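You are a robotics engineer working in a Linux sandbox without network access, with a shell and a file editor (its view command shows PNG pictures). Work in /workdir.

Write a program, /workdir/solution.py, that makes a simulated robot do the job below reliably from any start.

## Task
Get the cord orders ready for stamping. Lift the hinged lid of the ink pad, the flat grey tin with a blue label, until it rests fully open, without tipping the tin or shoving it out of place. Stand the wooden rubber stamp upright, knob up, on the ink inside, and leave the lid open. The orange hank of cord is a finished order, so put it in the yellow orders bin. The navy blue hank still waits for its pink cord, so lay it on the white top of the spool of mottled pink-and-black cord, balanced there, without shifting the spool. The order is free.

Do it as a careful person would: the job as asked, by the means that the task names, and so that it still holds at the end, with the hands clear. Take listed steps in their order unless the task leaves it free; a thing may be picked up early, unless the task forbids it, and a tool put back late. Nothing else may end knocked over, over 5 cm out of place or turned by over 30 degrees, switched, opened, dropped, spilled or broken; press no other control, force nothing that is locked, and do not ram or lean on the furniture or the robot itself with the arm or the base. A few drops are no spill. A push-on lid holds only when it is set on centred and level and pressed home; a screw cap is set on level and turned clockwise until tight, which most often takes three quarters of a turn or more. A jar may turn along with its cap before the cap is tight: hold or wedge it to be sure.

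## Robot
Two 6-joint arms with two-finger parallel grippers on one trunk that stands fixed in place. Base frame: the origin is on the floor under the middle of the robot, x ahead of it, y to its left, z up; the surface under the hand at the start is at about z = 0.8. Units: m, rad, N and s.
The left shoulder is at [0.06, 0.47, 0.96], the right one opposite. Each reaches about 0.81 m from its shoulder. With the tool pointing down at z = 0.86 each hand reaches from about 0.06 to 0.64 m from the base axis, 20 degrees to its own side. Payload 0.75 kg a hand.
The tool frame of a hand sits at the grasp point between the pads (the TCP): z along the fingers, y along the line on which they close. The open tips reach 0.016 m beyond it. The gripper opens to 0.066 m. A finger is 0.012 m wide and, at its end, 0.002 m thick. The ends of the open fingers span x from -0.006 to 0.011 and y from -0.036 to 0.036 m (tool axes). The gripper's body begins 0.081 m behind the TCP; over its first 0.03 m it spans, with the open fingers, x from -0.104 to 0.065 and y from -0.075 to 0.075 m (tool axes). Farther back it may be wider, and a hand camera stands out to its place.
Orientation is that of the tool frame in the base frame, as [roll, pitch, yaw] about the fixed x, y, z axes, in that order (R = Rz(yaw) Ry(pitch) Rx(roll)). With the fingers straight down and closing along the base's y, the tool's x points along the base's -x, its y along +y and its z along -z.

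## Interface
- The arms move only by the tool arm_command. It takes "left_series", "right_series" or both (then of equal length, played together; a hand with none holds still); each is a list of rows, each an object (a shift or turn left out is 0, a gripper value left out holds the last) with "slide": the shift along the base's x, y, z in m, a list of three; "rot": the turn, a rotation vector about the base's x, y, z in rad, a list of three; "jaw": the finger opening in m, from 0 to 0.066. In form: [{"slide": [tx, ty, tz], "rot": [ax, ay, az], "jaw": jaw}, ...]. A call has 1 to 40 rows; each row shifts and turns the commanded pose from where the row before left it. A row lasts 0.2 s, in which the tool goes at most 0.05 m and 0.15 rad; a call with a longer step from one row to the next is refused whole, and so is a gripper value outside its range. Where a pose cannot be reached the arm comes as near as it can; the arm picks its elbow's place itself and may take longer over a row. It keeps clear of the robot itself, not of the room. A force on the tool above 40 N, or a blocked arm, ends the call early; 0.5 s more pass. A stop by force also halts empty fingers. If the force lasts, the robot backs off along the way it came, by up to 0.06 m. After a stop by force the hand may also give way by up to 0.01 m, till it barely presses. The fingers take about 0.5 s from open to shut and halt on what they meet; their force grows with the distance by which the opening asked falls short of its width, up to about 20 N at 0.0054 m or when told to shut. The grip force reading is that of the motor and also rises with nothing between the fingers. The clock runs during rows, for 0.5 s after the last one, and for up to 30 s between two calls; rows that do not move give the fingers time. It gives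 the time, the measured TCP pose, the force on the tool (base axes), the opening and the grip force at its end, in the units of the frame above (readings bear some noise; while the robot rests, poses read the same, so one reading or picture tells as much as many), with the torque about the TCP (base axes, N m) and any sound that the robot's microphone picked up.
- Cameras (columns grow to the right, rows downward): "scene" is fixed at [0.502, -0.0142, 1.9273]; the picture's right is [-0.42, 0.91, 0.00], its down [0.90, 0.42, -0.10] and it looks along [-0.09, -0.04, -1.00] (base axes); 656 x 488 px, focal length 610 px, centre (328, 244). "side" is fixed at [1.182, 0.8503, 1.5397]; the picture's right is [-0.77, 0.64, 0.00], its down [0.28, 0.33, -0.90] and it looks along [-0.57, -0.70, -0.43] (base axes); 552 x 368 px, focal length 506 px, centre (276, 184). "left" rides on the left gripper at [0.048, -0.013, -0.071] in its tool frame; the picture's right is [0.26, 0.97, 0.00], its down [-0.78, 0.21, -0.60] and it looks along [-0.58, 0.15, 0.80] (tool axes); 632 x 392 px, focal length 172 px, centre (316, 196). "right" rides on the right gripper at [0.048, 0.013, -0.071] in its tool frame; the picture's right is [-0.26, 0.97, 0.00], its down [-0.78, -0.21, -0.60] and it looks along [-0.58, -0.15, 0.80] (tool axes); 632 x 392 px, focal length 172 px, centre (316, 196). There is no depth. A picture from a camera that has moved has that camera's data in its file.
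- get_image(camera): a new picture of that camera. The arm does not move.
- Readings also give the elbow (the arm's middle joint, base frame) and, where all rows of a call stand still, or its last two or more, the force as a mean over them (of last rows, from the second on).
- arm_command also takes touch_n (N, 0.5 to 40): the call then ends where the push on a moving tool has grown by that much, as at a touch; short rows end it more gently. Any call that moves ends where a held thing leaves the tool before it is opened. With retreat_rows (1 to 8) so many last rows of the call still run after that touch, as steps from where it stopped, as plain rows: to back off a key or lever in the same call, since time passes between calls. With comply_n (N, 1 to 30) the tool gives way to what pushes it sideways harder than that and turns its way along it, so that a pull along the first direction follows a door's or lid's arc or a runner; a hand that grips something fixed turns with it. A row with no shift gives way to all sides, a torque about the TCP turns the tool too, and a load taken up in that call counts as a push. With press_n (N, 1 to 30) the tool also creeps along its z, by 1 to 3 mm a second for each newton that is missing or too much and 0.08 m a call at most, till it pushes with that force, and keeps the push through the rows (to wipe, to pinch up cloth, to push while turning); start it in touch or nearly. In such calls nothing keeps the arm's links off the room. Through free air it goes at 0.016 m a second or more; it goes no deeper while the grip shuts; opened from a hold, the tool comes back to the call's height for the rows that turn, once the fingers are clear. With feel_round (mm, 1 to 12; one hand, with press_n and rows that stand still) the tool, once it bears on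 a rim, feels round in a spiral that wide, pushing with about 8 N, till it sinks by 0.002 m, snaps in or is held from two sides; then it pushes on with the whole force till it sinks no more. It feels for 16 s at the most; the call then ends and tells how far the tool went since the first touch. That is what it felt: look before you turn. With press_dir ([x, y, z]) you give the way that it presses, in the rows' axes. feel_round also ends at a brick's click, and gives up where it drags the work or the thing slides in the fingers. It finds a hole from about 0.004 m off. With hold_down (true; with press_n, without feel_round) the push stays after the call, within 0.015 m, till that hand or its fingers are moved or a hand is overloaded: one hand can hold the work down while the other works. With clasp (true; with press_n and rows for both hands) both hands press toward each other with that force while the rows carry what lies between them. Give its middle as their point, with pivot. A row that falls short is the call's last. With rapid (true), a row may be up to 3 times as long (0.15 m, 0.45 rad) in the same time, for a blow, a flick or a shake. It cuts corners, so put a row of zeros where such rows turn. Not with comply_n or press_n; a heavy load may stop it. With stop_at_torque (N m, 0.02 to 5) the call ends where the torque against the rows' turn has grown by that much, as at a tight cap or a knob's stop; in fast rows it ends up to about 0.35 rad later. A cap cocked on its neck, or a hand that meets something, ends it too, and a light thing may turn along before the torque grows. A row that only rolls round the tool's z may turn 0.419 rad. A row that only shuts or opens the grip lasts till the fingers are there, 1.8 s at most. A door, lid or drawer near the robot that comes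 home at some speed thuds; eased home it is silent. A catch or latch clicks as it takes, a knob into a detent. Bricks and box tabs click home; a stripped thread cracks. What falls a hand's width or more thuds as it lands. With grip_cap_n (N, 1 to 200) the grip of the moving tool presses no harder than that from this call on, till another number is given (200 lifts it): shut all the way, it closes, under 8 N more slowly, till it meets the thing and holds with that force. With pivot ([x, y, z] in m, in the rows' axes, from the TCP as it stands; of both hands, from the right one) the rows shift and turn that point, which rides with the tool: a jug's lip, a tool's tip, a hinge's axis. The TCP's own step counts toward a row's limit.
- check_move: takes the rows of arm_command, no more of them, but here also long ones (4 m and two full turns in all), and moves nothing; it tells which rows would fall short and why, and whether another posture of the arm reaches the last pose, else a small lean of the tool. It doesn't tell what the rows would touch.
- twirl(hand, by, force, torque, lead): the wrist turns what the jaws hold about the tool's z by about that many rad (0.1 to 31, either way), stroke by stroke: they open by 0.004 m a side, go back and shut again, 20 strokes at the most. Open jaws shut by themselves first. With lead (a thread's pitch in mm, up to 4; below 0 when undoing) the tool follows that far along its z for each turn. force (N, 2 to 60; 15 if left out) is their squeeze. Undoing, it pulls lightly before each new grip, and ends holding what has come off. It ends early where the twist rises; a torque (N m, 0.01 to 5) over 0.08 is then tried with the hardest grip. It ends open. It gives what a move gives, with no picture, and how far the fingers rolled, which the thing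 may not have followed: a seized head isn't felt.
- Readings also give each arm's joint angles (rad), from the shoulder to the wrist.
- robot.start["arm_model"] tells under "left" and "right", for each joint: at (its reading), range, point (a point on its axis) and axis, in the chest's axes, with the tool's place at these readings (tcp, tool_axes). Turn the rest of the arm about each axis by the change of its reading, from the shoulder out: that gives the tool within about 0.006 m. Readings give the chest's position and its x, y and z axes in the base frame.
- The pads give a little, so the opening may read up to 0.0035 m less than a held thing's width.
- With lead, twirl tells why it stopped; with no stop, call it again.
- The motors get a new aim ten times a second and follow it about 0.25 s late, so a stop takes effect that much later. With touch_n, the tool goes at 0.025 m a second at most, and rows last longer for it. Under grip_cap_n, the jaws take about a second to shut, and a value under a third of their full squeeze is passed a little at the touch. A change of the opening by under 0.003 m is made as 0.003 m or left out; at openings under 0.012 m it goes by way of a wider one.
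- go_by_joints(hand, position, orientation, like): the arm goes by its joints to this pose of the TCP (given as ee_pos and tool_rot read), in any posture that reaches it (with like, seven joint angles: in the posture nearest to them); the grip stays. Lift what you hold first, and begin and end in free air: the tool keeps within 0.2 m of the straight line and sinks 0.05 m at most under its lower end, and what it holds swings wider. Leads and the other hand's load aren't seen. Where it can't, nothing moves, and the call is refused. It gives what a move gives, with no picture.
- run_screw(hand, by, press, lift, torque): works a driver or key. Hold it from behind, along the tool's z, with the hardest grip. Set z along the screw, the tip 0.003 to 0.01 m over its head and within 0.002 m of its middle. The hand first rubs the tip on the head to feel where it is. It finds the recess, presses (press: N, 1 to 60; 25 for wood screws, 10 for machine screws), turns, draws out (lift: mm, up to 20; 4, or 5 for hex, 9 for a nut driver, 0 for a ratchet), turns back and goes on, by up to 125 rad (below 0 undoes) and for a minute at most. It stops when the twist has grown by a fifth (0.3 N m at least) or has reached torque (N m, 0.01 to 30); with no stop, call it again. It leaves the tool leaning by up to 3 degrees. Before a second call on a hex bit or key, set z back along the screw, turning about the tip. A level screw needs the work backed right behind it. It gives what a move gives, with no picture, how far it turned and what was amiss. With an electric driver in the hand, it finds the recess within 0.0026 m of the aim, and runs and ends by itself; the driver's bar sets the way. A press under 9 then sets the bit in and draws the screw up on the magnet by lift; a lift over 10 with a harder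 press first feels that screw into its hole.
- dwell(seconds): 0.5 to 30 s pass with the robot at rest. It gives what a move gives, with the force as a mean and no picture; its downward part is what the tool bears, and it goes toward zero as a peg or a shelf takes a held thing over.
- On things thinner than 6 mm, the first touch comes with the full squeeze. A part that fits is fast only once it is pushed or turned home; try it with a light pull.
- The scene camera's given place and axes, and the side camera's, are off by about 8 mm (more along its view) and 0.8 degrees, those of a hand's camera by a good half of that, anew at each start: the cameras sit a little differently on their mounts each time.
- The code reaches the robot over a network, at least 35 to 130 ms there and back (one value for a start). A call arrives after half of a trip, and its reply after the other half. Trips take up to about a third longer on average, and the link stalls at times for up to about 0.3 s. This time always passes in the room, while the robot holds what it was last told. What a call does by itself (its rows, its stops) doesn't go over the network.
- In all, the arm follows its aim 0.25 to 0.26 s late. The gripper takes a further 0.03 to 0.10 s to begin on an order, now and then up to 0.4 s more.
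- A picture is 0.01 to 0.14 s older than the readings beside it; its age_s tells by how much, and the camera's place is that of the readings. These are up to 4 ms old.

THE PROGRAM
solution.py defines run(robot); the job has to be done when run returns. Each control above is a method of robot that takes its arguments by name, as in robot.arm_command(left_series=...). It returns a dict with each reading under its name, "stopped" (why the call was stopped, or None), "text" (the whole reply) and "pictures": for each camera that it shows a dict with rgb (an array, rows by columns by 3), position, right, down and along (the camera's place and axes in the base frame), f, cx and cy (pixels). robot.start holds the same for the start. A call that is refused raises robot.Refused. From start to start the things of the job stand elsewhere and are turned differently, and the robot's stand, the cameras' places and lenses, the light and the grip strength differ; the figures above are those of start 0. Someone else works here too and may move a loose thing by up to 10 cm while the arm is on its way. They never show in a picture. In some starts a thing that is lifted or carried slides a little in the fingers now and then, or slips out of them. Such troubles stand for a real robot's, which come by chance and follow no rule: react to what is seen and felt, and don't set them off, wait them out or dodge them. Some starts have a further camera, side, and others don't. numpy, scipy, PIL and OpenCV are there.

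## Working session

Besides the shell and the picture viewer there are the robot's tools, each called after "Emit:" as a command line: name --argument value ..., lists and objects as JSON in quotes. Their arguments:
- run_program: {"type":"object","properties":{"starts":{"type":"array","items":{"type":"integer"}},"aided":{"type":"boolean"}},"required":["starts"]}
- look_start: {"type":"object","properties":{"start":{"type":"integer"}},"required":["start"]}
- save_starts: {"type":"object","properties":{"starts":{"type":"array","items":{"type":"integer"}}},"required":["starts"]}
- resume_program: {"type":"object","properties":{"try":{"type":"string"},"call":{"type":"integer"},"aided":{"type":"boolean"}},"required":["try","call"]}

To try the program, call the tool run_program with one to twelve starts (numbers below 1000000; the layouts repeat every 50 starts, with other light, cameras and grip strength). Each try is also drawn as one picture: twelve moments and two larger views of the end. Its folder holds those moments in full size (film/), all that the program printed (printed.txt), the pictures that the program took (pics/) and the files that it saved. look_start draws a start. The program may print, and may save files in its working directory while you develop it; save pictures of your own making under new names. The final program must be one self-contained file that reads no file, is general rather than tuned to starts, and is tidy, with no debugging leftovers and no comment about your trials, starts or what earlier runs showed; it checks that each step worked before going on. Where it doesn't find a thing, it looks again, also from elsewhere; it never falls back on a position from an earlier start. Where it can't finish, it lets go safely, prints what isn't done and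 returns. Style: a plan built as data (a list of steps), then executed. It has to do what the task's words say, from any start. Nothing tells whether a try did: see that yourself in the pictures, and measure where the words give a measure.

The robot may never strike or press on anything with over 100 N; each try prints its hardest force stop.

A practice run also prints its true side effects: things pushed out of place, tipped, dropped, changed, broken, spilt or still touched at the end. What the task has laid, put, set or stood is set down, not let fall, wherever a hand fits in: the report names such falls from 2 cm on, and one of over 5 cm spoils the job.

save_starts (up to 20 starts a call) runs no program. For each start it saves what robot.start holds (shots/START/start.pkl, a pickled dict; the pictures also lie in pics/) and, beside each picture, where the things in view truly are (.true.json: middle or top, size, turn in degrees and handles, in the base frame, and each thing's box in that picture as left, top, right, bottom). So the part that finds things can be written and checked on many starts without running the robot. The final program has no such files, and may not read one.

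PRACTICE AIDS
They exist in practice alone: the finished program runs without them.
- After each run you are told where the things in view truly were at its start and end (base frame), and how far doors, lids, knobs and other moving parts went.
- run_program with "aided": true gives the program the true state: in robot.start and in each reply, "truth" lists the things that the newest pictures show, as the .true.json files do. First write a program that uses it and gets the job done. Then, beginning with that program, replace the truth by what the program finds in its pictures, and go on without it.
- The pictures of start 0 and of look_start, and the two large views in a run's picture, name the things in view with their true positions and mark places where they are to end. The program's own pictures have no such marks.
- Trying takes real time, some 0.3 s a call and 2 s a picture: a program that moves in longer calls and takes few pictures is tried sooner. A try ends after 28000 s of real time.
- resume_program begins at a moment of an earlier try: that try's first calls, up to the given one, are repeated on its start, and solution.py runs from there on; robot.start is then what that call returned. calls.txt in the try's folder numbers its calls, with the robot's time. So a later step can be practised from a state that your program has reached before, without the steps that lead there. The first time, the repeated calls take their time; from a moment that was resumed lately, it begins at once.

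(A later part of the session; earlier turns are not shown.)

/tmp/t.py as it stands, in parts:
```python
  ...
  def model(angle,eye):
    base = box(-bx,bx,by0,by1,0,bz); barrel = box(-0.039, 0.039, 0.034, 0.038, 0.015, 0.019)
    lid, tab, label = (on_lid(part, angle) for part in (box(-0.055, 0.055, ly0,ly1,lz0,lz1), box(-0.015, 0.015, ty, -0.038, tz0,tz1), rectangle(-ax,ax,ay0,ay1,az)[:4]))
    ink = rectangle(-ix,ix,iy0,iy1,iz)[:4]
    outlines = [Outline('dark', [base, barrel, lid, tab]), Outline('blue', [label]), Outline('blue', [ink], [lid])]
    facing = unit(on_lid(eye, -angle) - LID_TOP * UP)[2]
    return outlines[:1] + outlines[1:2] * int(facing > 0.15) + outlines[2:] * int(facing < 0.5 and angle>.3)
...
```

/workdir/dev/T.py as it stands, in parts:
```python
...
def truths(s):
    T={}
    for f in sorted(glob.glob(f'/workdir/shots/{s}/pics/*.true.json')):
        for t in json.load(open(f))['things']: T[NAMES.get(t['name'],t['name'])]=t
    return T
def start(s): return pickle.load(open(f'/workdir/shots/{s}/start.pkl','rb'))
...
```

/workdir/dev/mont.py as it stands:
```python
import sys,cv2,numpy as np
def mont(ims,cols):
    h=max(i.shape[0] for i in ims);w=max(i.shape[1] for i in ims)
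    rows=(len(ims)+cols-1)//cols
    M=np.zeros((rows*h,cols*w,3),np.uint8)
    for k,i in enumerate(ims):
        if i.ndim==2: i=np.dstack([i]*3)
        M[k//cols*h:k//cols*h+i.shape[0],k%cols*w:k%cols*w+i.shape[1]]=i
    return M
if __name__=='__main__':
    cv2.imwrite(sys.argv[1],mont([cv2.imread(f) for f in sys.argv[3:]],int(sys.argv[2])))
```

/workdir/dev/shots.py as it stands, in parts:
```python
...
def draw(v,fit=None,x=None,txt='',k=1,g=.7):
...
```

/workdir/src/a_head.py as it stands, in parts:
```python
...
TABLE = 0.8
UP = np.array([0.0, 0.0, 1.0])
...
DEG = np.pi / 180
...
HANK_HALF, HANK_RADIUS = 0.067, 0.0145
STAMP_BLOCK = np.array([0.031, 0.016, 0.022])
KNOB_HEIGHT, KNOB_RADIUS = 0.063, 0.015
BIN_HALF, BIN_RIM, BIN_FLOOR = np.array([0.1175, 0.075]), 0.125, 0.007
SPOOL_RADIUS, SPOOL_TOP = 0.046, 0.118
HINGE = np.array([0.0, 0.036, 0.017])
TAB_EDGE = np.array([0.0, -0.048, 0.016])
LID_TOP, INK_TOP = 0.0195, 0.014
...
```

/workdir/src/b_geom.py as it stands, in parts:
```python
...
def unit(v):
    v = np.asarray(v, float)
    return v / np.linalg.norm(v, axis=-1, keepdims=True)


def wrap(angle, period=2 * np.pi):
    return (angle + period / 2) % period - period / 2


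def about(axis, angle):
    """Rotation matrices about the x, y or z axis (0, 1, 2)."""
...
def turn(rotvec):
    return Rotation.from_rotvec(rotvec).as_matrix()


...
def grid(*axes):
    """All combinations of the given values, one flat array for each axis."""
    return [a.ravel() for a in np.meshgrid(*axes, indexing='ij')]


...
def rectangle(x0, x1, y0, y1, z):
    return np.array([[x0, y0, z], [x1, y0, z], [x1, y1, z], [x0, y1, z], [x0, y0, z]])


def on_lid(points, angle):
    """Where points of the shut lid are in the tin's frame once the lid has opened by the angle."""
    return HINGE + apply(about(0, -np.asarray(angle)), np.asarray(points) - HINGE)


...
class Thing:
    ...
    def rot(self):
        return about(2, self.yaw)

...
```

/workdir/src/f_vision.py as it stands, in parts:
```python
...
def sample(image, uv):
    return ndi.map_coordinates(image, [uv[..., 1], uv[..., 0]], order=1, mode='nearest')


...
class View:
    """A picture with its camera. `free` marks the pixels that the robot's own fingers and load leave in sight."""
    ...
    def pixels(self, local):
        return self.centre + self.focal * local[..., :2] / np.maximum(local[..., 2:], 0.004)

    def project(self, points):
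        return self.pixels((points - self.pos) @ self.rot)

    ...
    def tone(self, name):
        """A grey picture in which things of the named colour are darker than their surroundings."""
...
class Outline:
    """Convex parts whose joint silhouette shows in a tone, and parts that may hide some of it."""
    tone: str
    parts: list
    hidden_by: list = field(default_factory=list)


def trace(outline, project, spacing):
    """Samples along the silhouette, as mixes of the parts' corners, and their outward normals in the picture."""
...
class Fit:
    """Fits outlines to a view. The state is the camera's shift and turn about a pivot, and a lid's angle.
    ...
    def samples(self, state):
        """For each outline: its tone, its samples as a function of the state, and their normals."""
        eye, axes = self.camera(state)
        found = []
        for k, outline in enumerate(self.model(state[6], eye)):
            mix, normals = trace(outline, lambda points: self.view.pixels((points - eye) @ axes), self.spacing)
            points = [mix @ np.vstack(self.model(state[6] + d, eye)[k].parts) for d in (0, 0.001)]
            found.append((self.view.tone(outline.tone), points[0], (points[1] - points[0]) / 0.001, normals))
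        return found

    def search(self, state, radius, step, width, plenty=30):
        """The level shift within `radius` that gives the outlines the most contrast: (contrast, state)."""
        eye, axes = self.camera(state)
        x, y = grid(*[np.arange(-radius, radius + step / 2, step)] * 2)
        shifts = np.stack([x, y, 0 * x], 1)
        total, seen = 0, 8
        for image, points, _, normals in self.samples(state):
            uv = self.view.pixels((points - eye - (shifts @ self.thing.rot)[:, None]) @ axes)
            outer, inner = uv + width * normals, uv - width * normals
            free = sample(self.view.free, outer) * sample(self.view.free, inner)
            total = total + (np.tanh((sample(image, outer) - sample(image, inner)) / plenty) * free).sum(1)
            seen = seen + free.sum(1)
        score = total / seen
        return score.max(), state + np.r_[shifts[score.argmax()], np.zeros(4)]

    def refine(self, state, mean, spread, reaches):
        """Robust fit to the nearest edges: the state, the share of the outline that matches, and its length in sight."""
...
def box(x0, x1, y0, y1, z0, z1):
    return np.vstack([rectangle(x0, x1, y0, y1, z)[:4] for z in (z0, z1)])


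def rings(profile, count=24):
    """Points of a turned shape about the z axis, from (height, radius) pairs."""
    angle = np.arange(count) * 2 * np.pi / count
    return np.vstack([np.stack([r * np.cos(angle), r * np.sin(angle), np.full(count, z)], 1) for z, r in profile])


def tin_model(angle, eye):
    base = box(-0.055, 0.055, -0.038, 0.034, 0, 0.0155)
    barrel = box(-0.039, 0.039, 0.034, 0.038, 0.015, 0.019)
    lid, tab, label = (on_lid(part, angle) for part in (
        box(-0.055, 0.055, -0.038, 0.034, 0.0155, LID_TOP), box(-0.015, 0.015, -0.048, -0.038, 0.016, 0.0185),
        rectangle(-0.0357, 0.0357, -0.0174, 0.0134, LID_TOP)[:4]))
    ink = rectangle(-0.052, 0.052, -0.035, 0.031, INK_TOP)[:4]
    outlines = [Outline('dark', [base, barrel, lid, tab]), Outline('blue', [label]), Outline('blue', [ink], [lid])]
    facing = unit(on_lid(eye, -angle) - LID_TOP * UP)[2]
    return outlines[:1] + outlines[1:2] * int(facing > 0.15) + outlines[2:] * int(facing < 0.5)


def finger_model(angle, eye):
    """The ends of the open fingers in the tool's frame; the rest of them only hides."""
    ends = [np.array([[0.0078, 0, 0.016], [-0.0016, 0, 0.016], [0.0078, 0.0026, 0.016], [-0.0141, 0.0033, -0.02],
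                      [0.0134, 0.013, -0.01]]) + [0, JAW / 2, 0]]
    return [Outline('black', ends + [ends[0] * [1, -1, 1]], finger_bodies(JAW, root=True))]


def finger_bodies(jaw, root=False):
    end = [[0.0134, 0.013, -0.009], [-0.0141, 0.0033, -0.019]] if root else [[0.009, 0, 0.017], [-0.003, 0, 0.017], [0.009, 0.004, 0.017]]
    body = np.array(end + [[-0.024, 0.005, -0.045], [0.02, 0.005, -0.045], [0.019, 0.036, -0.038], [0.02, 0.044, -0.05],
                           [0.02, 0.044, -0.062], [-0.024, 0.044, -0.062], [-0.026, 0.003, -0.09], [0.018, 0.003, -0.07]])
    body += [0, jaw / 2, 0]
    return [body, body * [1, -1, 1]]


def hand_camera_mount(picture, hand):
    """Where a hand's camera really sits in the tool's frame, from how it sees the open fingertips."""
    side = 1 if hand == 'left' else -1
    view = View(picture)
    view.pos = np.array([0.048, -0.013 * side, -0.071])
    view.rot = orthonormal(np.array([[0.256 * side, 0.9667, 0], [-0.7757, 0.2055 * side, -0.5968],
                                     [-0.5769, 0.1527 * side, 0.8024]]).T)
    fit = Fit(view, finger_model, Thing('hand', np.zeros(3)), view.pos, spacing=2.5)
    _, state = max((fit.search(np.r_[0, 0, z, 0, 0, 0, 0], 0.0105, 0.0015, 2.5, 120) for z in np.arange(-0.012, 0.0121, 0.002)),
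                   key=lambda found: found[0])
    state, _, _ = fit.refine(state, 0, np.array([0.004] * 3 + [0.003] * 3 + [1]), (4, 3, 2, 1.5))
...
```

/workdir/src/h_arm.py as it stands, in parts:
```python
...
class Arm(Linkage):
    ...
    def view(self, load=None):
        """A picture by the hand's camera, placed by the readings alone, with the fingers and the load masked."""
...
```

View /tmp/m.png

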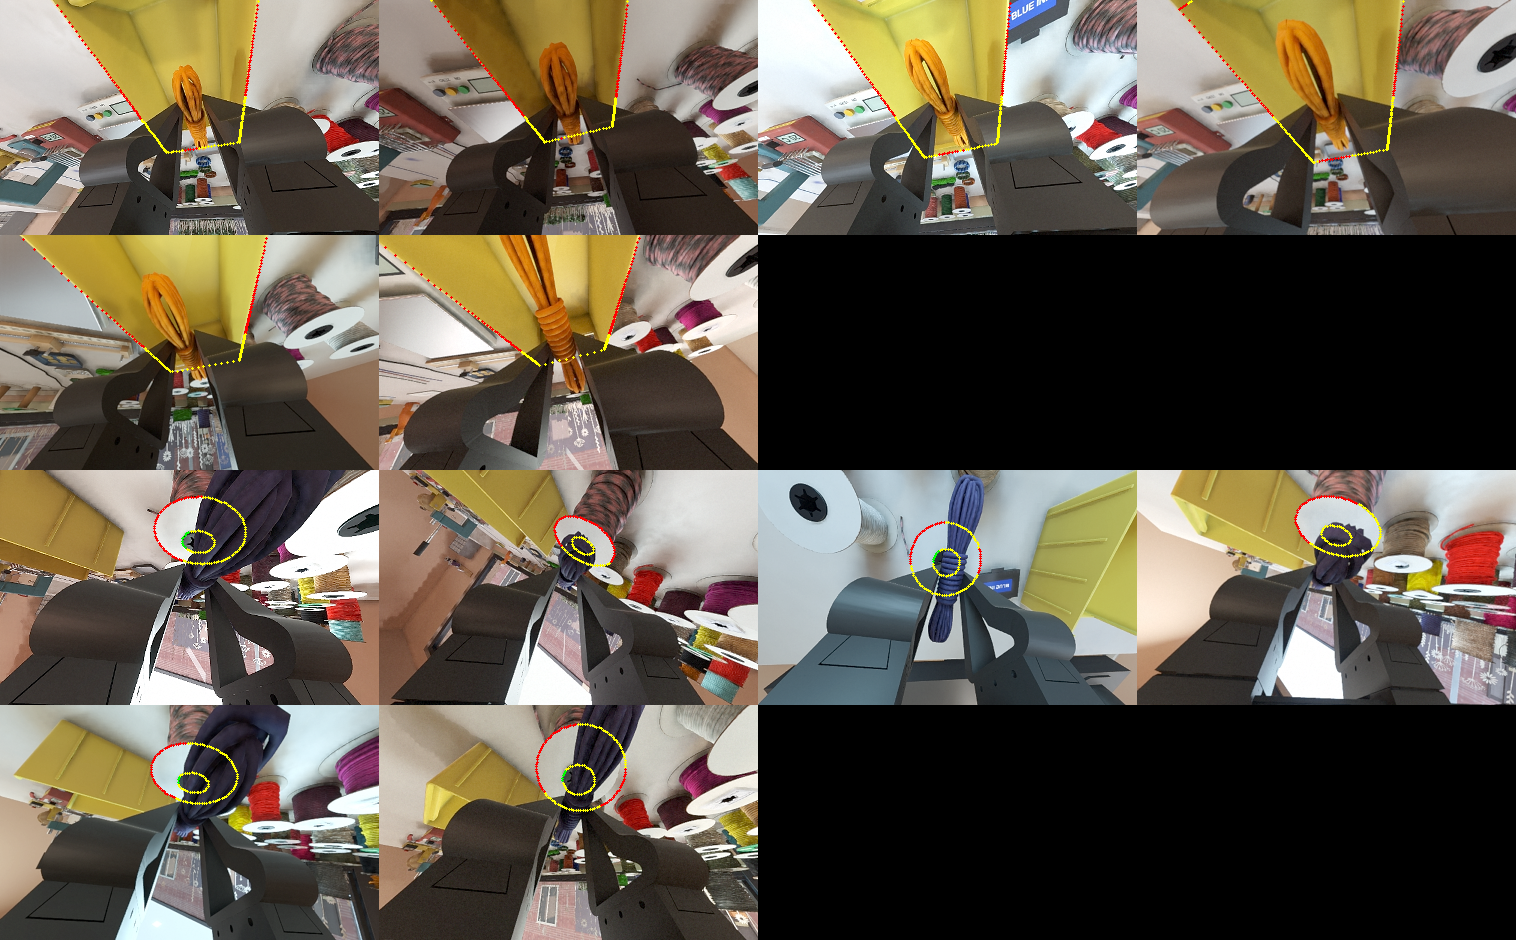

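```bash
cd /workdir; python3 - <<'E'
p='src/a_head.py'; s=open(p).read()
s=s.replace("[0.031, 0.016, 0.022]","[0.031, 0.016, 0.016]").replace("0.125, 0.007","0.125, 0.0045").replace("KNOB_HEIGHT, KNOB_RADIUS = 0.063, 0.015","KNOB_HEIGHT, KNOB_RADIUS = 0.062, 0.016")
s=s.replace("TAB_EDGE = np.array([0.0, -0.048, 0.016])","TAB_EDGE = np.array([0.0, -0.048, 0.016])")
open(p,'w').write(s)
p='src/f_vision.py'; s=open(p).read()
s=s.replace('''        score = total / seen
''','''        score = total / seen - 0.08 * (x ** 2 + y ** 2) / (radius + step) ** 2
''')
old=s[s.index("def tin_model"):s.index("def finger_model")]
new='''def tin_model(angle, eye):
    base = box(-0.0545, 0.0545, -0.036, 0.0345, 0, 0.0125)
    barrel = box(-0.039, 0.039, 0.034, 0.038, 0.015, 0.019)
    lid, tab, label = (on_lid(part, angle) for part in (
        box(-0.0545, 0.0545, -0.037, 0.0348, 0.0143, 0.0208), box(-0.015, 0.015, -0.0474, -0.037, 0.0185, 0.0203),
        rectangle(-0.0358, 0.0358, -0.0169, 0.0143, 0.0212)[:4]))
    ink = rectangle(-0.0501, 0.0501, -0.0319, 0.0306, 0.0131)[:4]
    facing = unit(on_lid(eye, -angle) - LID_TOP * UP)[2]
    return [Outline('dark', [base, barrel, lid, tab]), Outline('blue', [label], shown=facing > 0.15),
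            Outline('blue', [ink], [lid, base - 0.1 * UP][:1], shown=angle > 0.3)]


def hank_model(tone):
    end = np.array([(0.0195, 0.0088), (0.046, 0.0138), (0.06, 0.0124), (HANK_HALF, 0.007)])
    parts = [rings(profile, 12)[:, [2, 0, 1]] + HANK_RADIUS * UP
             for profile in ([(-0.0195, 0.0125), (0.0195, 0.0125)], end, end * [-1, 1])]
    return lambda angle, eye: [Outline(tone, parts)]


def stamp_model(angle, eye):
    knob = rings([(0.048, 0.009), (0.056, 0.0154), (0.064, 0.0157), (0.072, 0.013), (0.0775, 0.004)], 16)
    return [Outline('wood', [box(-0.0313, 0.0313, -0.0152, 0.0152, 0, 0.015), rings([(0.015, 0.0088), (0.048, 0.0088)], 12), knob])]


def bin_model(angle, eye):
    return [Outline('yellow', [np.vstack([rectangle(-x, x, -y, y, z)[:4] for x, y, z in ((0.1175, 0.074, BIN_RIM), (0.11, 0.07, 0))])])]


def spool_model(angle, eye):
    return [Outline('white', [rings([(SPOOL_TOP, 0.0455)], 32)]), Outline('dark', [rings([(SPOOL_TOP, 0.0173)], 16)])]


MODELS = dict(tin=tin_model, stamp=stamp_model, orange=hank_model('orange'), navy=hank_model('blue'), bin=bin_model,
              pink=spool_model)


'''.replace("[lid, base - 0.1 * UP][:1]","[lid]")
s=s.replace(old,new)
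s=s.replace('''    hidden_by: list = field(default_factory=list)
''','''    hidden_by: list = field(default_factory=list)
    shown: bool = True
''')
old=s[s.index("        found = []\n"):s.index("    def search")]
new='''        found = []
        for outline, opened in zip(self.model(state[6], eye), self.model(state[6] + 0.001, eye)):
            if outline.shown:
                mix, normals = trace(outline, lambda points: self.view.pixels((points - eye) @ axes), self.spacing)
                points = mix @ np.vstack(outline.parts)
                found.append((self.view.tone(outline.tone), points, (mix @ np.vstack(opened.parts) - points) / 0.001, normals))
        return found

'''
s=s.replace(old,new)
open(p,'w').write(s)
E
cat > src/g_survey.py <<'E'
# ---------------------------------------------------------------- finding the things

AREA = np.array([[0.2, -0.46], [0.71, 0.54]])


def ramp(value, low, high):
    return np.clip((value - low) / (high - low), 0, 1)


def colours(view):
    """Log ratios of red to green and of green to blue, and the log brightness, all against the table's own."""
    x, y = grid(np.arange(0.3, 0.62, 0.01), np.arange(-0.3, 0.4, 0.01))
    uv = view.project(np.stack([x, y, np.full(len(x), TABLE)], 1))
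    table = np.stack([sample(view.rgb[..., c], uv) for c in range(3)], 1)[sample(view.free, uv) > 0.99]
    pale = table[table.min(1) > 0.6 * table.max(1)]
    white = np.median(pale, 0) if len(pale) else np.full(3, 160)
    logs = np.log(ndi.gaussian_filter(view.rgb, (0.7, 0.7, 0)) / white + 0.05)
    return logs[..., 0] - logs[..., 1], logs[..., 1] - logs[..., 2], logs.max(2)


def likenesses(view):
    """For each colour of the job, how like it each pixel is, from 0 to 1."""
    red, yellow, bright = colours(view)
    return dict(orange=ramp(yellow, 0.6, 1.0) * ramp(red, 0.1, 0.55),
                navy=ramp(yellow, -0.2, -0.45) * ramp(red, -0.33, -0.2),
                ink=ramp(yellow, -0.35, -0.65) * ramp(red, -0.12, -0.28),
                bin=ramp(yellow, 0.45, 0.85),
                wood=ramp(red + yellow, 0.05, 0.3) * ramp(yellow, 0.8, 0.55) * ramp(bright, -1.0, -0.3),
                hole=ramp(bright, -0.3, -1.2))


def candidates(view, likeness, half, height, count, margin=0.012):
    """The level poses (score, place, yaw) at which a box of this size stands out most from all its sides."""
    cell, size = 0.0025, 460
    inner, strip = 2 * np.round(np.divide(half, cell)).astype(int) + 1, 2 * int(margin / cell / 2) + 1
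    found = []
    for yaw in np.arange(0, 180, 7.5 if half[0] > half[1] else 180) * DEG:
        axes = about(2, yaw)[:, :2] * cell
        corner = np.r_[AREA.mean(0), height] - axes @ [size / 2, size / 2]
        to_camera = view.rot.T @ np.column_stack([axes, corner - view.pos])
        to_pixels = np.vstack([view.focal * to_camera[:2] + np.outer(view.centre, to_camera[2]), to_camera[2]])
        plan, free = (cv2.warpPerspective(image.astype(np.float32), to_pixels, (size, size), flags=cv2.WARP_INVERSE_MAP + 1)
                      for image in (likeness * view.free, view.free))
        sides = [np.roll(cv2.blur(plan, shape), sign * ((inner[axis] + strip) // 2 + margin_cells(margin)), 1 - axis)
                 for axis, shape in enumerate([(strip, int(inner[1])), (int(inner[0]), strip)]) for sign in (-1, 1)]
        score = cv2.blur(plan, tuple(inner.tolist())) - 0.5 * (np.mean(sides, 0) + np.max(sides, 0))
        rows, columns = np.nonzero((score > 0.1) & (score == cv2.dilate(score, np.ones((15, 15)))))
        for value, place in zip(score[rows, columns], corner + np.column_stack([columns, rows]) @ axes.T):
            if (AREA[0] < place[:2]).all() and (place[:2] < AREA[1]).all():
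                found.append((value, place, yaw))
    best = []
    for entry in sorted(found, key=lambda entry: -entry[0]):
        if all(np.linalg.norm(entry[1] - other[1]) > 0.04 for other in best):
            best.append(entry)
    return best[:count]


def margin_cells(margin):
    return int(margin / 0.005)


def best_fit(view, model, guesses, radius, keep=3):
    """Of guessed poses, the one whose outline matches the picture best once fitted, and that match."""
    tried = []
    for thing in guesses:
        fit = Fit(view, model, thing, thing.pos, spacing=2.5)
        tried.append((*fit.search(np.r_[np.zeros(6), thing.lid], radius, 0.002, 1.8), fit))
    fitted = [(0, None)]
    for _, state, fit in sorted(tried, key=lambda found: -found[0])[:keep]:
        spread = np.array([0.01, 0.01, 0.001, 0.001, 0.001, 0.15, 0.2 if state[6] else 0.0001])
        state, _, _ = fit.refine(state, state, spread, (4, 3, 2, 2))
        pos = fit.pivot - turn(-state[3:6]) @ state[:3] * [1, 1, 0]
        fitted.append((fit.search(state, 0, 1, 1.3)[0],
                       replace(fit.thing, pos=pos, yaw=fit.thing.yaw - state[5], lid=state[6] if fit.thing.lid else 0.0)))
    return max(fitted, key=lambda found: found[0])


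def on_table(place):
    return np.r_[place[:2], TABLE]


def find_tin(view, like):
    spots = [spot for half in ((0.035, 0.014), (0.05, 0.03)) for spot in candidates(view, like['ink'], half, TABLE + 0.02, 1)]
    guesses = [Thing('tin', on_table(place), yaw + flip, lid * DEG) for _, place, yaw in spots for flip in (0, np.pi)
               for lid in (0, 20, 35, 50, 65, 80, 95, 112, 128)]
    return best_fit(view, tin_model, guesses, 0.034, 5)


def find_bin(view, like):
    guesses = [Thing('bin', on_table(place), yaw + off * DEG) for _, place, yaw in
               candidates(view, like['bin'], BIN_HALF, TABLE + BIN_RIM, 1) for off in (-10, -5, 0, 5, 10)]
    return best_fit(view, bin_model, guesses, 0.026)


def find_hank(view, like, name, foot=TABLE):
    guesses = [Thing('hank', np.r_[place[:2], foot], yaw) for _, place, yaw in
               candidates(view, like[name], (0.062, 0.01), foot + HANK_RADIUS, 3)]
    return best_fit(view, MODELS[name], guesses, 0.008)


def find_stamp(view, like, foot=TABLE):
    guesses = [Thing('stamp', np.r_[place[:2], foot], yaw * DEG) for _, place, _ in
               candidates(view, like['wood'], (0.027, 0.014), foot + 0.03, 3) for yaw in range(0, 180, 15)]
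    return best_fit(view, stamp_model, guesses, 0.016)


def find_spools(view, like):
    holes = candidates(view, like['hole'], (0.01, 0.01), TABLE + SPOOL_TOP, 12, margin=0.016)
    return [(score, Thing('spool', on_table(place))) for score, place, _ in holes]
E
cat > dev/t_survey.py <<'E'
exec(open('/workdir/dev/shots.py').read())
from multiprocessing import Pool
def one(s):
    v=View(T.start(s)['pictures']['scene']); t=T.truths(s); t0=time.time(); L=likenesses(v)
    F=dict(tin=find_tin(v,L),bin=find_bin(v,L),orange=find_hank(v,L,'orange'),navy=find_hank(v,L,'navy'),stamp=find_stamp(v,L)); S=find_spools(v,L); R={}
    for k in('pink','white'):
        if k in t: F[k]=min(S,key=lambda f:np.linalg.norm(f[1].pos[:2]-t[k]['centre'][:2]))
    for k,(q,f) in F.items():
        if k in t: R[k]=np.r_[q,(f.pos[:2]-t[k]['centre'][:2])*1e3,0 if f.kind=='spool' else wrap(f.yaw-np.radians(t[k]['yaw']+90*(k=='bin')),2*np.pi if k=='tin' else np.pi)/DEG,f.lid/DEG] if f else np.r_[0,999,999,0,0]
    m=np.median([r[1:3] for r in R.values()],0)
    for r in R.values(): r[1:3]-=m
    fake=[(round(q,2),f.pos[:2].round(2)) for q,f in S if all(f is not F.get(k,(0,0))[1] for k in('pink','white')) and q>.4]
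    return s,R,m,fake,time.time()-t0
if __name__=='__main__':
    out=Pool(2).map(one,list(map(int,sys.argv[1:])) or list(range(35))+list(range(50,85))); G={}
    for s,R,m,fake,dt in out:
        for k,r in R.items():
            if np.hypot(*r[1:3])>9 or abs(r[3])>6 or r[4]: print(s,k,r.round(1),r[0].round(2))
            else: G.setdefault(k,[]).append(r)
        if fake: print(s,'other holes',fake)
    for k,a in G.items(): a=np.array(a); print(k,len(a),'q',np.percentile(a[:,0],[0,5,50]).round(2),'mean',a.mean(0)[1:4].round(1),'sd',a.std(0)[1:4].round(1))
    print('offset',np.abs([o[2] for o in out]).max(0),'time',np.mean([o[4] for o in out]))
E
OMP_NUM_THREADS=1 python3 dev/t_survey.py
```

```text
0 tin [ 0.9  2.4  0.1 -0.  -5.6] 0.86
0 other holes [(np.float32(0.46), array([0.36, 0.05])), (np.float32(0.42), array([0.59, 0.08]))]
1 other holes [(np.float32(0.59), array([ 0.38, -0.04])), (np.float32(0.59), array([ 0.41, -0.01])), (np.float32(0.57), array([ 0.35, -0.01])), (np.float32(0.54), array([0.38, 0.05])), (np.float32(0.44), array([ 0.48, -0.2 ]))]
2 other holes [(np.float32(0.55), array([ 0.62, -0.2 ])), (np.float32(0.41), array([0.37, 0.37]))]
3 tin [ 0.8  2.1  2.7 -0.4 -3.9] 0.77
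3 other holes [(np.float32(0.55), array([0.34, 0.05])), (np.float32(0.51), array([0.31, 0.02])), (np.float32(0.44), array([ 0.5 , -0.03]))]
4 tin [0.9 0.  0.  0.1 5.3] 0.91
4 other holes [(np.float32(0.55), array([ 0.43, -0.06])), (np.float32(0.55), array([0.46, 0.01])), (np.float32(0.53), array([0.4, 0. ])), (np.float32(0.51), array([0.41, 0.26])), (np.float32(0.48), array([ 0.64, -0.3 ]))]
5 tin [ 0.9 -0.1  1.7 -0.5 -6.8] 0.9
5 other holes [(np.float32(1.0), array([0.66, 0.16])), (np.float32(0.4), array([ 0.46, -0.09]))]
6 other holes [(np.float32(0.49), array([0.66, 0.  ])), (np.float32(0.47), array([0.42, 0.07])), (np.float32(0.47), array([0.46, 0.05])), (np.float32(0.46), array([0.44, 0.13])), (np.float32(0.42), array([0.48, 0.08]))]
7 other holes [(np.float32(0.56), array([ 0.35, -0.03])), (np.float32(0.55), array([0.54, 0.15])), (np.float32(0.53), array([ 0.32, -0.05])), (np.float32(0.52), array([0.34, 0.02])), (np.float32(0.5), array([0.39, 0.23])), (np.float32(0.49), array([0.33, 0.18])), (np.float32(0.47), array([0.68, 0.18])), (np.float32(0.45), array([0.53, 0.04]))]
8 tin [ 0.8  1.4 -0.1 -0.2  2.3] 0.85
8 other holes [(np.float32(0.41), array([0.41, 0.32])), (np.float32(0.4), array([0.39, 0.12])), (np.float32(0.4), array([0.36, 0.05]))]
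9 other holes [(np.float32(0.64), array([0.3 , 0.03])), (np.float32(0.64), array([0.32, 0.09])), (np.float32(0.59), array([0.26, 0.09])), (np.float32(0.57), array([0.29, 0.12])), (np.float32(0.57), array([0.7 , 0.06])), (np.float32(0.53), array([0.34, 0.05])), (np.float32(0.43), array([0.51, 0.15])), (np.float32(0.4), array([0.25, 0.18]))]
10 tin [0.9 1.1 0.3 0.  3. ] 0.85
10 other holes [(np.float32(0.54), array([0.58, 0.27])), (np.float32(0.53), array([0.36, 0.29])), (np.float32(0.53), array([0.71, 0.09])), (np.float32(0.52), array([0.56, 0.1 ])), (np.float32(0.48), array([0.43, 0.09]))]
11 tin [ 0.8 -0.5  0.   0.1  8.2] 0.85
11 other holes [(np.float32(0.6), array([0.34, 0.05])), (np.float32(0.6), array([0.3 , 0.07])), (np.float32(0.6), array([ 0.3 , -0.02])), (np.float32(0.59), array([ 0.7 , -0.05])), (np.float32(0.52), array([0.36, 0.3 ])), (np.float32(0.5), array([ 0.63, -0.04])), (np.float32(0.45), array([0.65, 0.18]))]
12 other holes [(np.float32(0.41), array([0.39, 0.01])), (np.float32(0.4), array([ 0.35, -0.03]))]
13 other holes [(np.float32(0.67), array([0.43, 0.03])), (np.float32(0.6), array([0.4 , 0.01])), (np.float32(0.59), array([0.34, 0.03])), (np.float32(0.56), array([0.41, 0.06])), (np.float32(0.44), array([ 0.36, -0.01]))]
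14 tin [ 0.9 -1.4  0.1  0.7  0. ] 0.88
14 other holes [(np.float32(0.58), array([0.43, 0.38])), (np.float32(0.44), array([ 0.42, -0.03])), (np.float32(0.43), array([0.44, 0.03]))]
15 tin [ 0.9  0.7  1.7 -0.7 -4.5] 0.85
15 other holes [(np.float32(0.81), array([ 0.42, -0.04])), (np.float32(0.74), array([0.39, 0.  ])), (np.float32(0.65), array([ 0.45, -0.01])), (np.float32(0.63), array([ 0.71, -0.07])), (np.float32(0.48), array([ 0.65, -0.04])), (np.float32(0.47), array([0.39, 0.28]))]
16 other holes [(np.float32(0.54), array([0.45, 0.03])), (np.float32(0.5), array([0.48, 0.01])), (np.float32(0.44), array([ 0.46, -0.05])), (np.float32(0.41), array([ 0.65, -0.25]))]
17 tin [ 0.9  2.4  0.2 -0.8 -0.9] 0.91
17 other holes [(np.float32(1.0), array([0.66, 0.27])), (np.float32(0.5), array([0.45, 0.08])), (np.float32(0.46), array([0.48, 0.14])), (np.float32(0.44), array([0.49, 0.1 ])), (np.float32(0.42), array([0.38, 0.35])), (np.float32(0.42), array([0.42, 0.15]))]
18 other holes [(np.float32(0.65), array([ 0.42, -0.04])), (np.float32(0.57), array([ 0.39, -0.07])), (np.float32(0.56), array([ 0.39, -0.01])), (np.float32(0.52), array([0.41, 0.2 ])), (np.float32(0.48), array([ 0.35, -0.05]))]
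19 other holes [(np.float32(0.99), array([0.65, 0.17])), (np.float32(0.47), array([0.44, 0.04])), (np.float32(0.45), array([ 0.45, -0.02])), (np.float32(0.44), array([0.4, 0. ])), (np.float32(0.42), array([0.47, 0.02]))]
20 other holes [(np.float32(0.8), array([0.47, 0.01])), (np.float32(0.79), array([0.41, 0.01])), (np.float32(0.71), array([0.42, 0.07])), (np.float32(0.6), array([ 0.7 , -0.03])), (np.float32(0.57), array([0.39, 0.04])), (np.float32(0.43), array([0.4 , 0.31]))]
21 tin [ 0.9  1.6 -1.3  0.4 -0.6] 0.92
21 white [   1.   -51.  -144.3    0.     0. ] 1.0
21 other holes [(np.float32(0.64), array([ 0.41, -0.04])), (np.float32(0.63), array([ 0.38, -0.07])), (np.float32(0.6), array([ 0.32, -0.05])), (np.float32(0.6), array([ 0.38, -0.01])), (np.float32(0.47), array([ 0.34, -0.09]))]
22 tin [ 0.9  1.8 -0.3 -0.   0.5] 0.92
22 white [   1.   -28.2 -205.     0.     0. ] 1.0
22 other holes [(np.float32(0.51), array([0.44, 0.05])), (np.float32(0.43), array([0.49, 0.08])), (np.float32(0.41), array([ 0.61, -0.2 ]))]
23 other holes [(np.float32(0.45), array([0.43, 0.08])), (np.float32(0.44), array([0.67, 0.06])), (np.float32(0.43), array([0.41, 0.  ]))]
24 tin [0.9 0.  0.  0.4 0.1] 0.91
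24 other holes [(np.float32(0.65), array([0.51, 0.12])), (np.float32(0.55), array([ 0.47, -0.04])), (np.float32(0.5), array([ 0.42, -0.1 ])), (np.float32(0.42), array([ 0.43, -0.01]))]
25 tin [ 0.8  0.   0.2 -0.1 -0.2] 0.84
25 other holes [(np.float32(0.55), array([ 0.51, -0.09])), (np.float32(0.55), array([ 0.45, -0.05])), (np.float32(0.47), array([ 0.54, -0.05])), (np.float32(0.41), array([ 0.47, -0.02]))]
26 tin [ 0.9  0.7 -0.6  0.1  1.6] 0.88
26 other holes [(np.float32(0.99), array([0.65, 0.16])), (np.float32(0.72), array([0.53, 0.14])), (np.float32(0.47), array([0.47, 0.2 ])), (np.float32(0.45), array([ 0.71, -0.07]))]
27 other holes [(np.float32(0.99), array([0.61, 0.27])), (np.float32(0.49), array([0.31, 0.4 ])), (np.float32(0.44), array([0.52, 0.01])), (np.float32(0.43), array([ 0.48, -0.04]))]
28 other holes [(np.float32(0.78), array([0.46, 0.08])), (np.float32(0.75), array([0.45, 0.02])), (np.float32(0.7), array([0.39, 0.07])), (np.float32(0.63), array([0.42, 0.1 ])), (np.float32(0.42), array([0.65, 0.07]))]
29 tin [ 0.9  1.9  0.9 -0.9  3.8] 0.9
29 other holes [(np.float32(0.62), array([ 0.51, -0.04])), (np.float32(0.54), array([ 0.64, -0.28])), (np.float32(0.47), array([0.43, 0.09])), (np.float32(0.44), array([0.39, 0.05])), (np.float32(0.44), array([0.44, 0.03])), (np.float32(0.44), array([0.68, 0.23])), (np.float32(0.43), array([0.5 , 0.21])), (np.float32(0.41), array([0.47, 0.07]))]
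30 other holes [(np.float32(0.57), array([ 0.66, -0.09])), (np.float32(0.49), array([0.34, 0.21])), (np.float32(0.48), array([0.42, 0.17])), (np.float32(0.41), array([ 0.48, -0.08]))]
31 tin [ 0.7  1.8 -1.   0.1 -2.2] 0.66
31 navy [ 0.3 -0.1 10.  -0.3  0. ] 0.35
31 other holes [(np.float32(0.43), array([ 0.29, -0.01])), (np.float32(0.43), array([0.33, 0.21]))]
32 other holes [(np.float32(0.49), array([ 0.66, -0.28])), (np.float32(0.46), array([ 0.42, -0.01]))]
33 tin [ 0.9  1.1  0.7 -0.8 -3.1] 0.88
33 other holes [(np.float32(0.47), array([0.33, 0.03]))]
34 other holes [(np.float32(0.76), array([ 0.32, -0.02])), (np.float32(0.71), array([ 0.38, -0.01])), (np.float32(0.69), array([0.33, 0.04])), (np.float32(0.62), array([0.51, 0.09])), (np.float32(0.59), array([ 0.36, -0.04])), (np.float32(0.47), array([0.4 , 0.29]))]
50 tin [ 0.9 -0.6 -1.7  0.7 -0.3] 0.87
50 other holes [(np.float32(1.0), array([0.63, 0.21])), (np.float32(0.46), array([0.36, 0.05])), (np.float32(0.41), array([0.41, 0.23]))]
51 other holes [(np.float32(0.59), array([ 0.34, -0.02])), (np.float32(0.58), array([0.38, 0.01])), (np.float32(0.58), array([0.32, 0.01])), (np.float32(0.56), array([0.34, 0.07])), (np.float32(0.5), array([0.42, 0.31])), (np.float32(0.49), array([0.45, 0.35])), (np.float32(0.44), array([ 0.68, -0.24]))]
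52 other holes [(np.float32(0.57), array([ 0.63, -0.23])), (np.float32(0.51), array([ 0.39, -0.15])), (np.float32(0.41), array([0.37, 0.09]))]
53 white [   0.3   82.  -160.7    0.     0. ] 0.31
53 other holes [(np.float32(0.56), array([0.31, 0.1 ])), (np.float32(0.47), array([0.35, 0.08])), (np.float32(0.47), array([0.32, 0.04]))]
54 other holes [(np.float32(0.57), array([0.47, 0.01])), (np.float32(0.54), array([0.43, 0.04])), (np.float32(0.54), array([ 0.43, -0.06])), (np.float32(0.5), array([0.42, 0.26])), (np.float32(0.42), array([ 0.64, -0.3 ])), (np.float32(0.41), array([ 0.4 , -0.04]))]
55 other holes [(np.float32(0.99), array([0.66, 0.15])), (np.float32(0.42), array([ 0.45, -0.09]))]
56 tin [ 0.9  0.   0.   1.1 -2.8] 0.85
56 bin [0.5 5.9 9.9 1.3 0. ] 0.5
56 other holes [(np.float32(0.68), array([0.7 , 0.03])), (np.float32(0.58), array([0.64, 0.04])), (np.float32(0.52), array([0.55, 0.08])), (np.float32(0.45), array([0.47, 0.11])), (np.float32(0.43), array([0.43, 0.17])), (np.float32(0.42), array([0.45, 0.08])), (np.float32(0.41), array([ 0.56, -0.08])), (np.float32(0.41), array([0.41, 0.1 ]))]
57 tin [ 0.9 -1.5  1.8  0.4  3.6] 0.86
57 other holes [(np.float32(0.55), array([ 0.31, -0.06])), (np.float32(0.54), array([ 0.35, -0.03])), (np.float32(0.53), array([0.31, 0.04])), (np.float32(0.5), array([0.54, 0.14])), (np.float32(0.49), array([0.33, 0.17])), (np.float32(0.48), array([0.68, 0.17])), (np.float32(0.46), array([ 0.29, -0.02]))]
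58 bin [ 0.5 -9.3 -9.3 -1.1  0. ] 0.51
58 orange [ 0.7 -9.9  0.  -0.8  0. ] 0.67
58 other holes [(np.float32(0.48), array([ 0.7 , -0.13])), (np.float32(0.47), array([0.68, 0.3 ])), (np.float32(0.47), array([0.31, 0.27])), (np.float32(0.45), array([0.41, 0.35])), (np.float32(0.45), array([0.66, 0.07]))]
59 white [   0.4 -115.3  -30.6    0.     0. ] 0.4
59 other holes [(np.float32(0.59), array([0.35, 0.11])), (np.float32(0.55), array([0.33, 0.05])), (np.float32(0.47), array([0.37, 0.07])), (np.float32(0.44), array([0.68, 0.12]))]
60 other holes [(np.float32(0.57), array([0.58, 0.13])), (np.float32(0.47), array([0.34, 0.42])), (np.float32(0.47), array([0.47, 0.18])), (np.float32(0.46), array([0.45, 0.11])), (np.float32(0.46), array([0.43, 0.16])), (np.float32(0.45), array([0.71, 0.11])), (np.float32(0.45), array([0.49, 0.15]))]
61 other holes [(np.float32(0.6), array([0.32, 0.  ])), (np.float32(0.59), array([0.36, 0.07])), (np.float32(0.57), array([0.39, 0.32])), (np.float32(0.56), array([0.3 , 0.06])), (np.float32(0.56), array([0.32, 0.09])), (np.float32(0.5), array([ 0.66, -0.01]))]
62 other holes [(np.float32(0.72), array([0.7 , 0.12])), (np.float32(0.66), array([0.47, 0.07])), (np.float32(0.64), array([0.28, 0.18])), (np.float32(0.63), array([0.69, 0.03])), (np.float32(0.55), array([0.62, 0.03])), (np.float32(0.49), array([ 0.65, -0.22])), (np.float32(0.4), array([0.51, 0.21]))]
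63 tin [ 0.9  3.2  0.   0.3 -6.2] 0.9
63 bin [ 0.5 -3.6  8.6  0.5  0. ] 0.46
63 other holes [(np.float32(0.69), array([0.43, 0.02])), (np.float32(0.62), array([ 0.4 , -0.01])), (np.float32(0.58), array([0.34, 0.01])), (np.float32(0.55), array([0.41, 0.05])), (np.float32(0.45), array([ 0.36, -0.02])), (np.float32(0.43), array([ 0.64, -0.26]))]
64 other holes [(np.float32(0.48), array([0.41, 0.37])), (np.float32(0.43), array([0.42, 0.02])), (np.float32(0.4), array([ 0.42, -0.03]))]
65 tin [ 0.8  0.  -1.8  1.  -0.5] 0.84
65 other holes [(np.float32(0.79), array([ 0.45, -0.07])), (np.float32(0.77), array([ 0.42, -0.03])), (np.float32(0.76), array([ 0.39, -0.06])), (np.float32(0.64), array([ 0.48, -0.04]))]
66 other holes [(np.float32(0.53), array([ 0.45, -0.05])), (np.float32(0.51), array([0.48, 0.02])), (np.float32(0.49), array([0.44, 0.05])), (np.float32(0.44), array([ 0.64, -0.24])), (np.float32(0.44), array([0.32, 0.19])), (np.float32(0.41), array([ 0.41, -0.03]))]
67 other holes [(np.float32(0.56), array([ 0.69, -0.2 ])), (np.float32(0.52), array([0.44, 0.17])), (np.float32(0.52), array([0.43, 0.08])), (np.float32(0.51), array([0.46, 0.13])), (np.float32(0.48), array([0.4 , 0.14])), (np.float32(0.41), array([0.35, 0.34]))]
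68 tin [ 0.9  0.2  4.2 -1.  -4.7] 0.86
68 bin [  0.6 -11.6   1.1  -0.4   0. ] 0.61
68 other holes [(np.float32(0.71), array([ 0.42, -0.04])), (np.float32(0.68), array([ 0.39, -0.01])), (np.float32(0.66), array([ 0.33, -0.03])), (np.float32(0.65), array([ 0.39, -0.07])), (np.float32(0.54), array([0.35, 0.01])), (np.float32(0.49), array([0.41, 0.19])), (np.float32(0.41), array([ 0.66, -0.06]))]
69 other holes [(np.float32(0.98), array([0.64, 0.17])), (np.float32(0.45), array([0.5 , 0.31])), (np.float32(0.44), array([0.44, 0.06])), (np.float32(0.43), array([0.48, 0.04])), (np.float32(0.41), array([0.4 , 0.03])), (np.float32(0.41), array([0.45, 0.01]))]
70 tin [ 0.9 -0.4  0.7 -0.4  3. ] 0.87
70 other holes [(np.float32(0.73), array([0.42, 0.  ])), (np.float32(0.73), array([ 0.48, -0.01])), (np.float32(0.66), array([0.43, 0.06])), (np.float32(0.63), array([ 0.45, -0.03])), (np.float32(0.53), array([0.41, 0.31])), (np.float32(0.47), array([ 0.52, -0.04]))]
71 other holes [(np.float32(0.68), array([0.7 , 0.02])), (np.float32(0.66), array([ 0.35, -0.06])), (np.float32(0.64), array([ 0.38, -0.04])), (np.float32(0.62), array([0.7 , 0.12])), (np.float32(0.6), array([ 0.28, -0.05])), (np.float32(0.5), array([0.48, 0.1 ])), (np.float32(0.5), array([ 0.34, -0.01])), (np.float32(0.49), array([ 0.31, -0.08])), (np.float32(0.47), array([0.65, 0.25]))]
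72 tin [ 0.9  0.   0.   0.  -1. ] 0.87
72 other holes [(np.float32(0.54), array([0.37, 0.4 ])), (np.float32(0.51), array([0.31, 0.34])), (np.float32(0.5), array([0.44, 0.05])), (np.float32(0.47), array([0.68, 0.11])), (np.float32(0.45), array([0.55, 0.11]))]
73 orange [ 0.7 -0.3 -9.4  0.9  0. ] 0.66
73 other holes [(np.float32(0.41), array([0.43, 0.04]))]
74 tin [ 0.9 -0.5  1.4  0.9  4.7] 0.9
74 other holes [(np.float32(0.72), array([0.37, 0.01])), (np.float32(0.68), array([ 0.41, -0.02])), (np.float32(0.65), array([ 0.38, -0.06])), (np.float32(0.64), array([ 0.7 , -0.03])), (np.float32(0.6), array([0.37, 0.06])), (np.float32(0.54), array([0.66, 0.17])), (np.float32(0.52), array([ 0.33, -0.06])), (np.float32(0.51), array([0.45, 0.14])), (np.float32(0.48), array([0.23, 0.24])), (np.float32(0.46), array([0.28, 0.25]))]
75 tin [0.8 0.3 1.  0.7 4.2] 0.83
75 other holes [(np.float32(0.62), array([ 0.7 , -0.09])), (np.float32(0.54), array([ 0.7 , -0.01])), (np.float32(0.54), array([ 0.46, -0.09])), (np.float32(0.51), array([ 0.49, -0.05])), (np.float32(0.51), array([ 0.4 , -0.05])), (np.float32(0.5), array([0.65, 0.12])), (np.float32(0.47), array([ 0.63, -0.09]))]
76 tin [ 0.9  0.1 -1.   0.7 -3. ] 0.86
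76 other holes [(np.float32(0.63), array([0.47, 0.22])), (np.float32(0.5), array([0.55, 0.15])), (np.float32(0.49), array([ 0.69, -0.28])), (np.float32(0.47), array([ 0.43, -0.03])), (np.float32(0.44), array([ 0.7 , -0.04])), (np.float32(0.42), array([ 0.48, -0.06]))]
77 tin [ 0.8  0.9  0.8  0.2 -0.3] 0.83
77 stamp [   0.6 -108.9 -496.8  -54.4    0. ] 0.57
77 other holes [(np.float32(0.47), array([0.39, 0.17])), (np.float32(0.45), array([0.66, 0.31])), (np.float32(0.42), array([ 0.46, -0.02])), (np.float32(0.42), array([0.29, 0.41]))]
78 other holes [(np.float32(0.74), array([0.45, 0.05])), (np.float32(0.72), array([0.49, 0.09])), (np.float32(0.65), array([0.4, 0.1])), (np.float32(0.57), array([0.43, 0.14])), (np.float32(0.46), array([0.56, 0.18])), (np.float32(0.41), array([0.67, 0.12]))]
79 other holes [(np.float32(0.55), array([0.52, 0.2 ])), (np.float32(0.52), array([ 0.67, -0.28])), (np.float32(0.42), array([0.45, 0.08])), (np.float32(0.42), array([0.47, 0.02])), (np.float32(0.42), array([0.49, 0.06]))]
80 other holes [(np.float32(0.48), array([0.35, 0.23])), (np.float32(0.43), array([ 0.42, -0.06])), (np.float32(0.41), array([ 0.66, -0.09])), (np.float32(0.41), array([ 0.48, -0.08]))]
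81 tin [ 0.6 -1.6 -1.7 -0.1 -1. ] 0.64
81 other holes [(np.float32(0.43), array([0.34, 0.03])), (np.float32(0.43), array([0.3 , 0.01]))]
82 other holes [(np.float32(0.42), array([ 0.67, -0.26]))]
83 tin [ 0.9  0.   0.8 -0.9  0.1] 0.89
83 other holes [(np.float32(0.48), array([0.33, 0.03])), (np.float32(0.4), array([0.65, 0.07]))]
84 stamp [   0.5 -283.1 -255.1    5.7    0. ] 0.46
84 other holes [(np.float32(0.76), array([ 0.33, -0.03])), (np.float32(0.75), array([ 0.4 , -0.02])), (np.float32(0.73), array([0.52, 0.08])), (np.float32(0.71), array([0.33, 0.03])), (np.float32(0.63), array([ 0.37, -0.05])), (np.float32(0.43), array([0.42, 0.28])), (np.float32(0.41), array([ 0.63, -0.28]))]
bin 66 q [0.41 0.45 0.56] mean [-1.7  0.1  0. ] sd [2.9 3.5 0.7]
orange 68 q [0.36 0.51 0.7 ] mean [ 0.6  0.8 -0.1] sd [1.7 1.7 0.9]
navy 69 q [0.53 0.58 0.65] mean [ 1. -0.  0.] sd [2.5 2.4 0.6]
stamp 68 q [0.55 0.57 0.66] mean [-0.8  0.2 -0.3] sd [1.7 1.7 1.2]
pink 70 q [0.94 0.98 0.99] mean [-0.1 -0.3  0. ] sd [1.5 1.5 0. ]
white 57 q [0.65 0.92 0.99] mean [-0.  -1.6  0. ] sd [2.2 2.3 0. ]
tin 38 q [0.61 0.79 0.88] mean [ 0.1  0.1 -0.1] sd [1.1 1.  0.6]
offset [27.324 29.294] time 2.2009099687848774
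```

```bash
cd /workdir; cat > /tmp/a.py <<'E'
exec(open('/workdir/dev/shots.py').read())
o=[]
for s in (56,58,63,68):
    v=View(T.start(s)['pictures']['scene']); L=likenesses(v); q,t=find_bin(v,L); im=draw(v,Fit(v,bin_model,t,t.pos),np.zeros(7),k=2,g=1)
    o.append(cv2.getRectSubPix(im,(380,380),tuple(map(float,2*v.project(t.pos+[0,0,.08])))))
for s in (77,84):
    v=View(T.start(s)['pictures']['scene']); L=likenesses(v); print([(round(float(c[0]),2),c[1][:2].round(2)) for c in candidates(v,L['wood'],(.027,.014),.83,6)],T.truths(s)['stamp']['centre'])
    o.append(cv2.resize(np.hstack([v.rgb[...,::-1]])[54:434,138:518].astype(np.uint8),(380,380))); o.append((L['wood']*255).astype(np.uint8)[54:434,138:518])
cv2.imwrite('/tmp/m.png',mont(o,4))
E
python3 /tmp/a.py
```

```text
[(0.75, array([0.31, 0.31])), (0.64, array([ 0.2 , -0.27])), (0.56, array([ 0.2 , -0.19])), (0.52, array([ 0.64, -0.1 ])), (0.51, array([ 0.51, -0.1 ])), (0.51, array([0.54, 0.28]))] [0.312, 0.292, 0.839]
[(0.65, array([ 0.21, -0.15])), (0.5, array([ 0.63, -0.17])), (0.5, array([ 0.47, -0.17])), (0.5, array([ 0.52, -0.17])), (0.49, array([0.48, 0.1 ])), (0.48, array([ 0.21, -0.29]))] [0.482, 0.112, 0.839]
```

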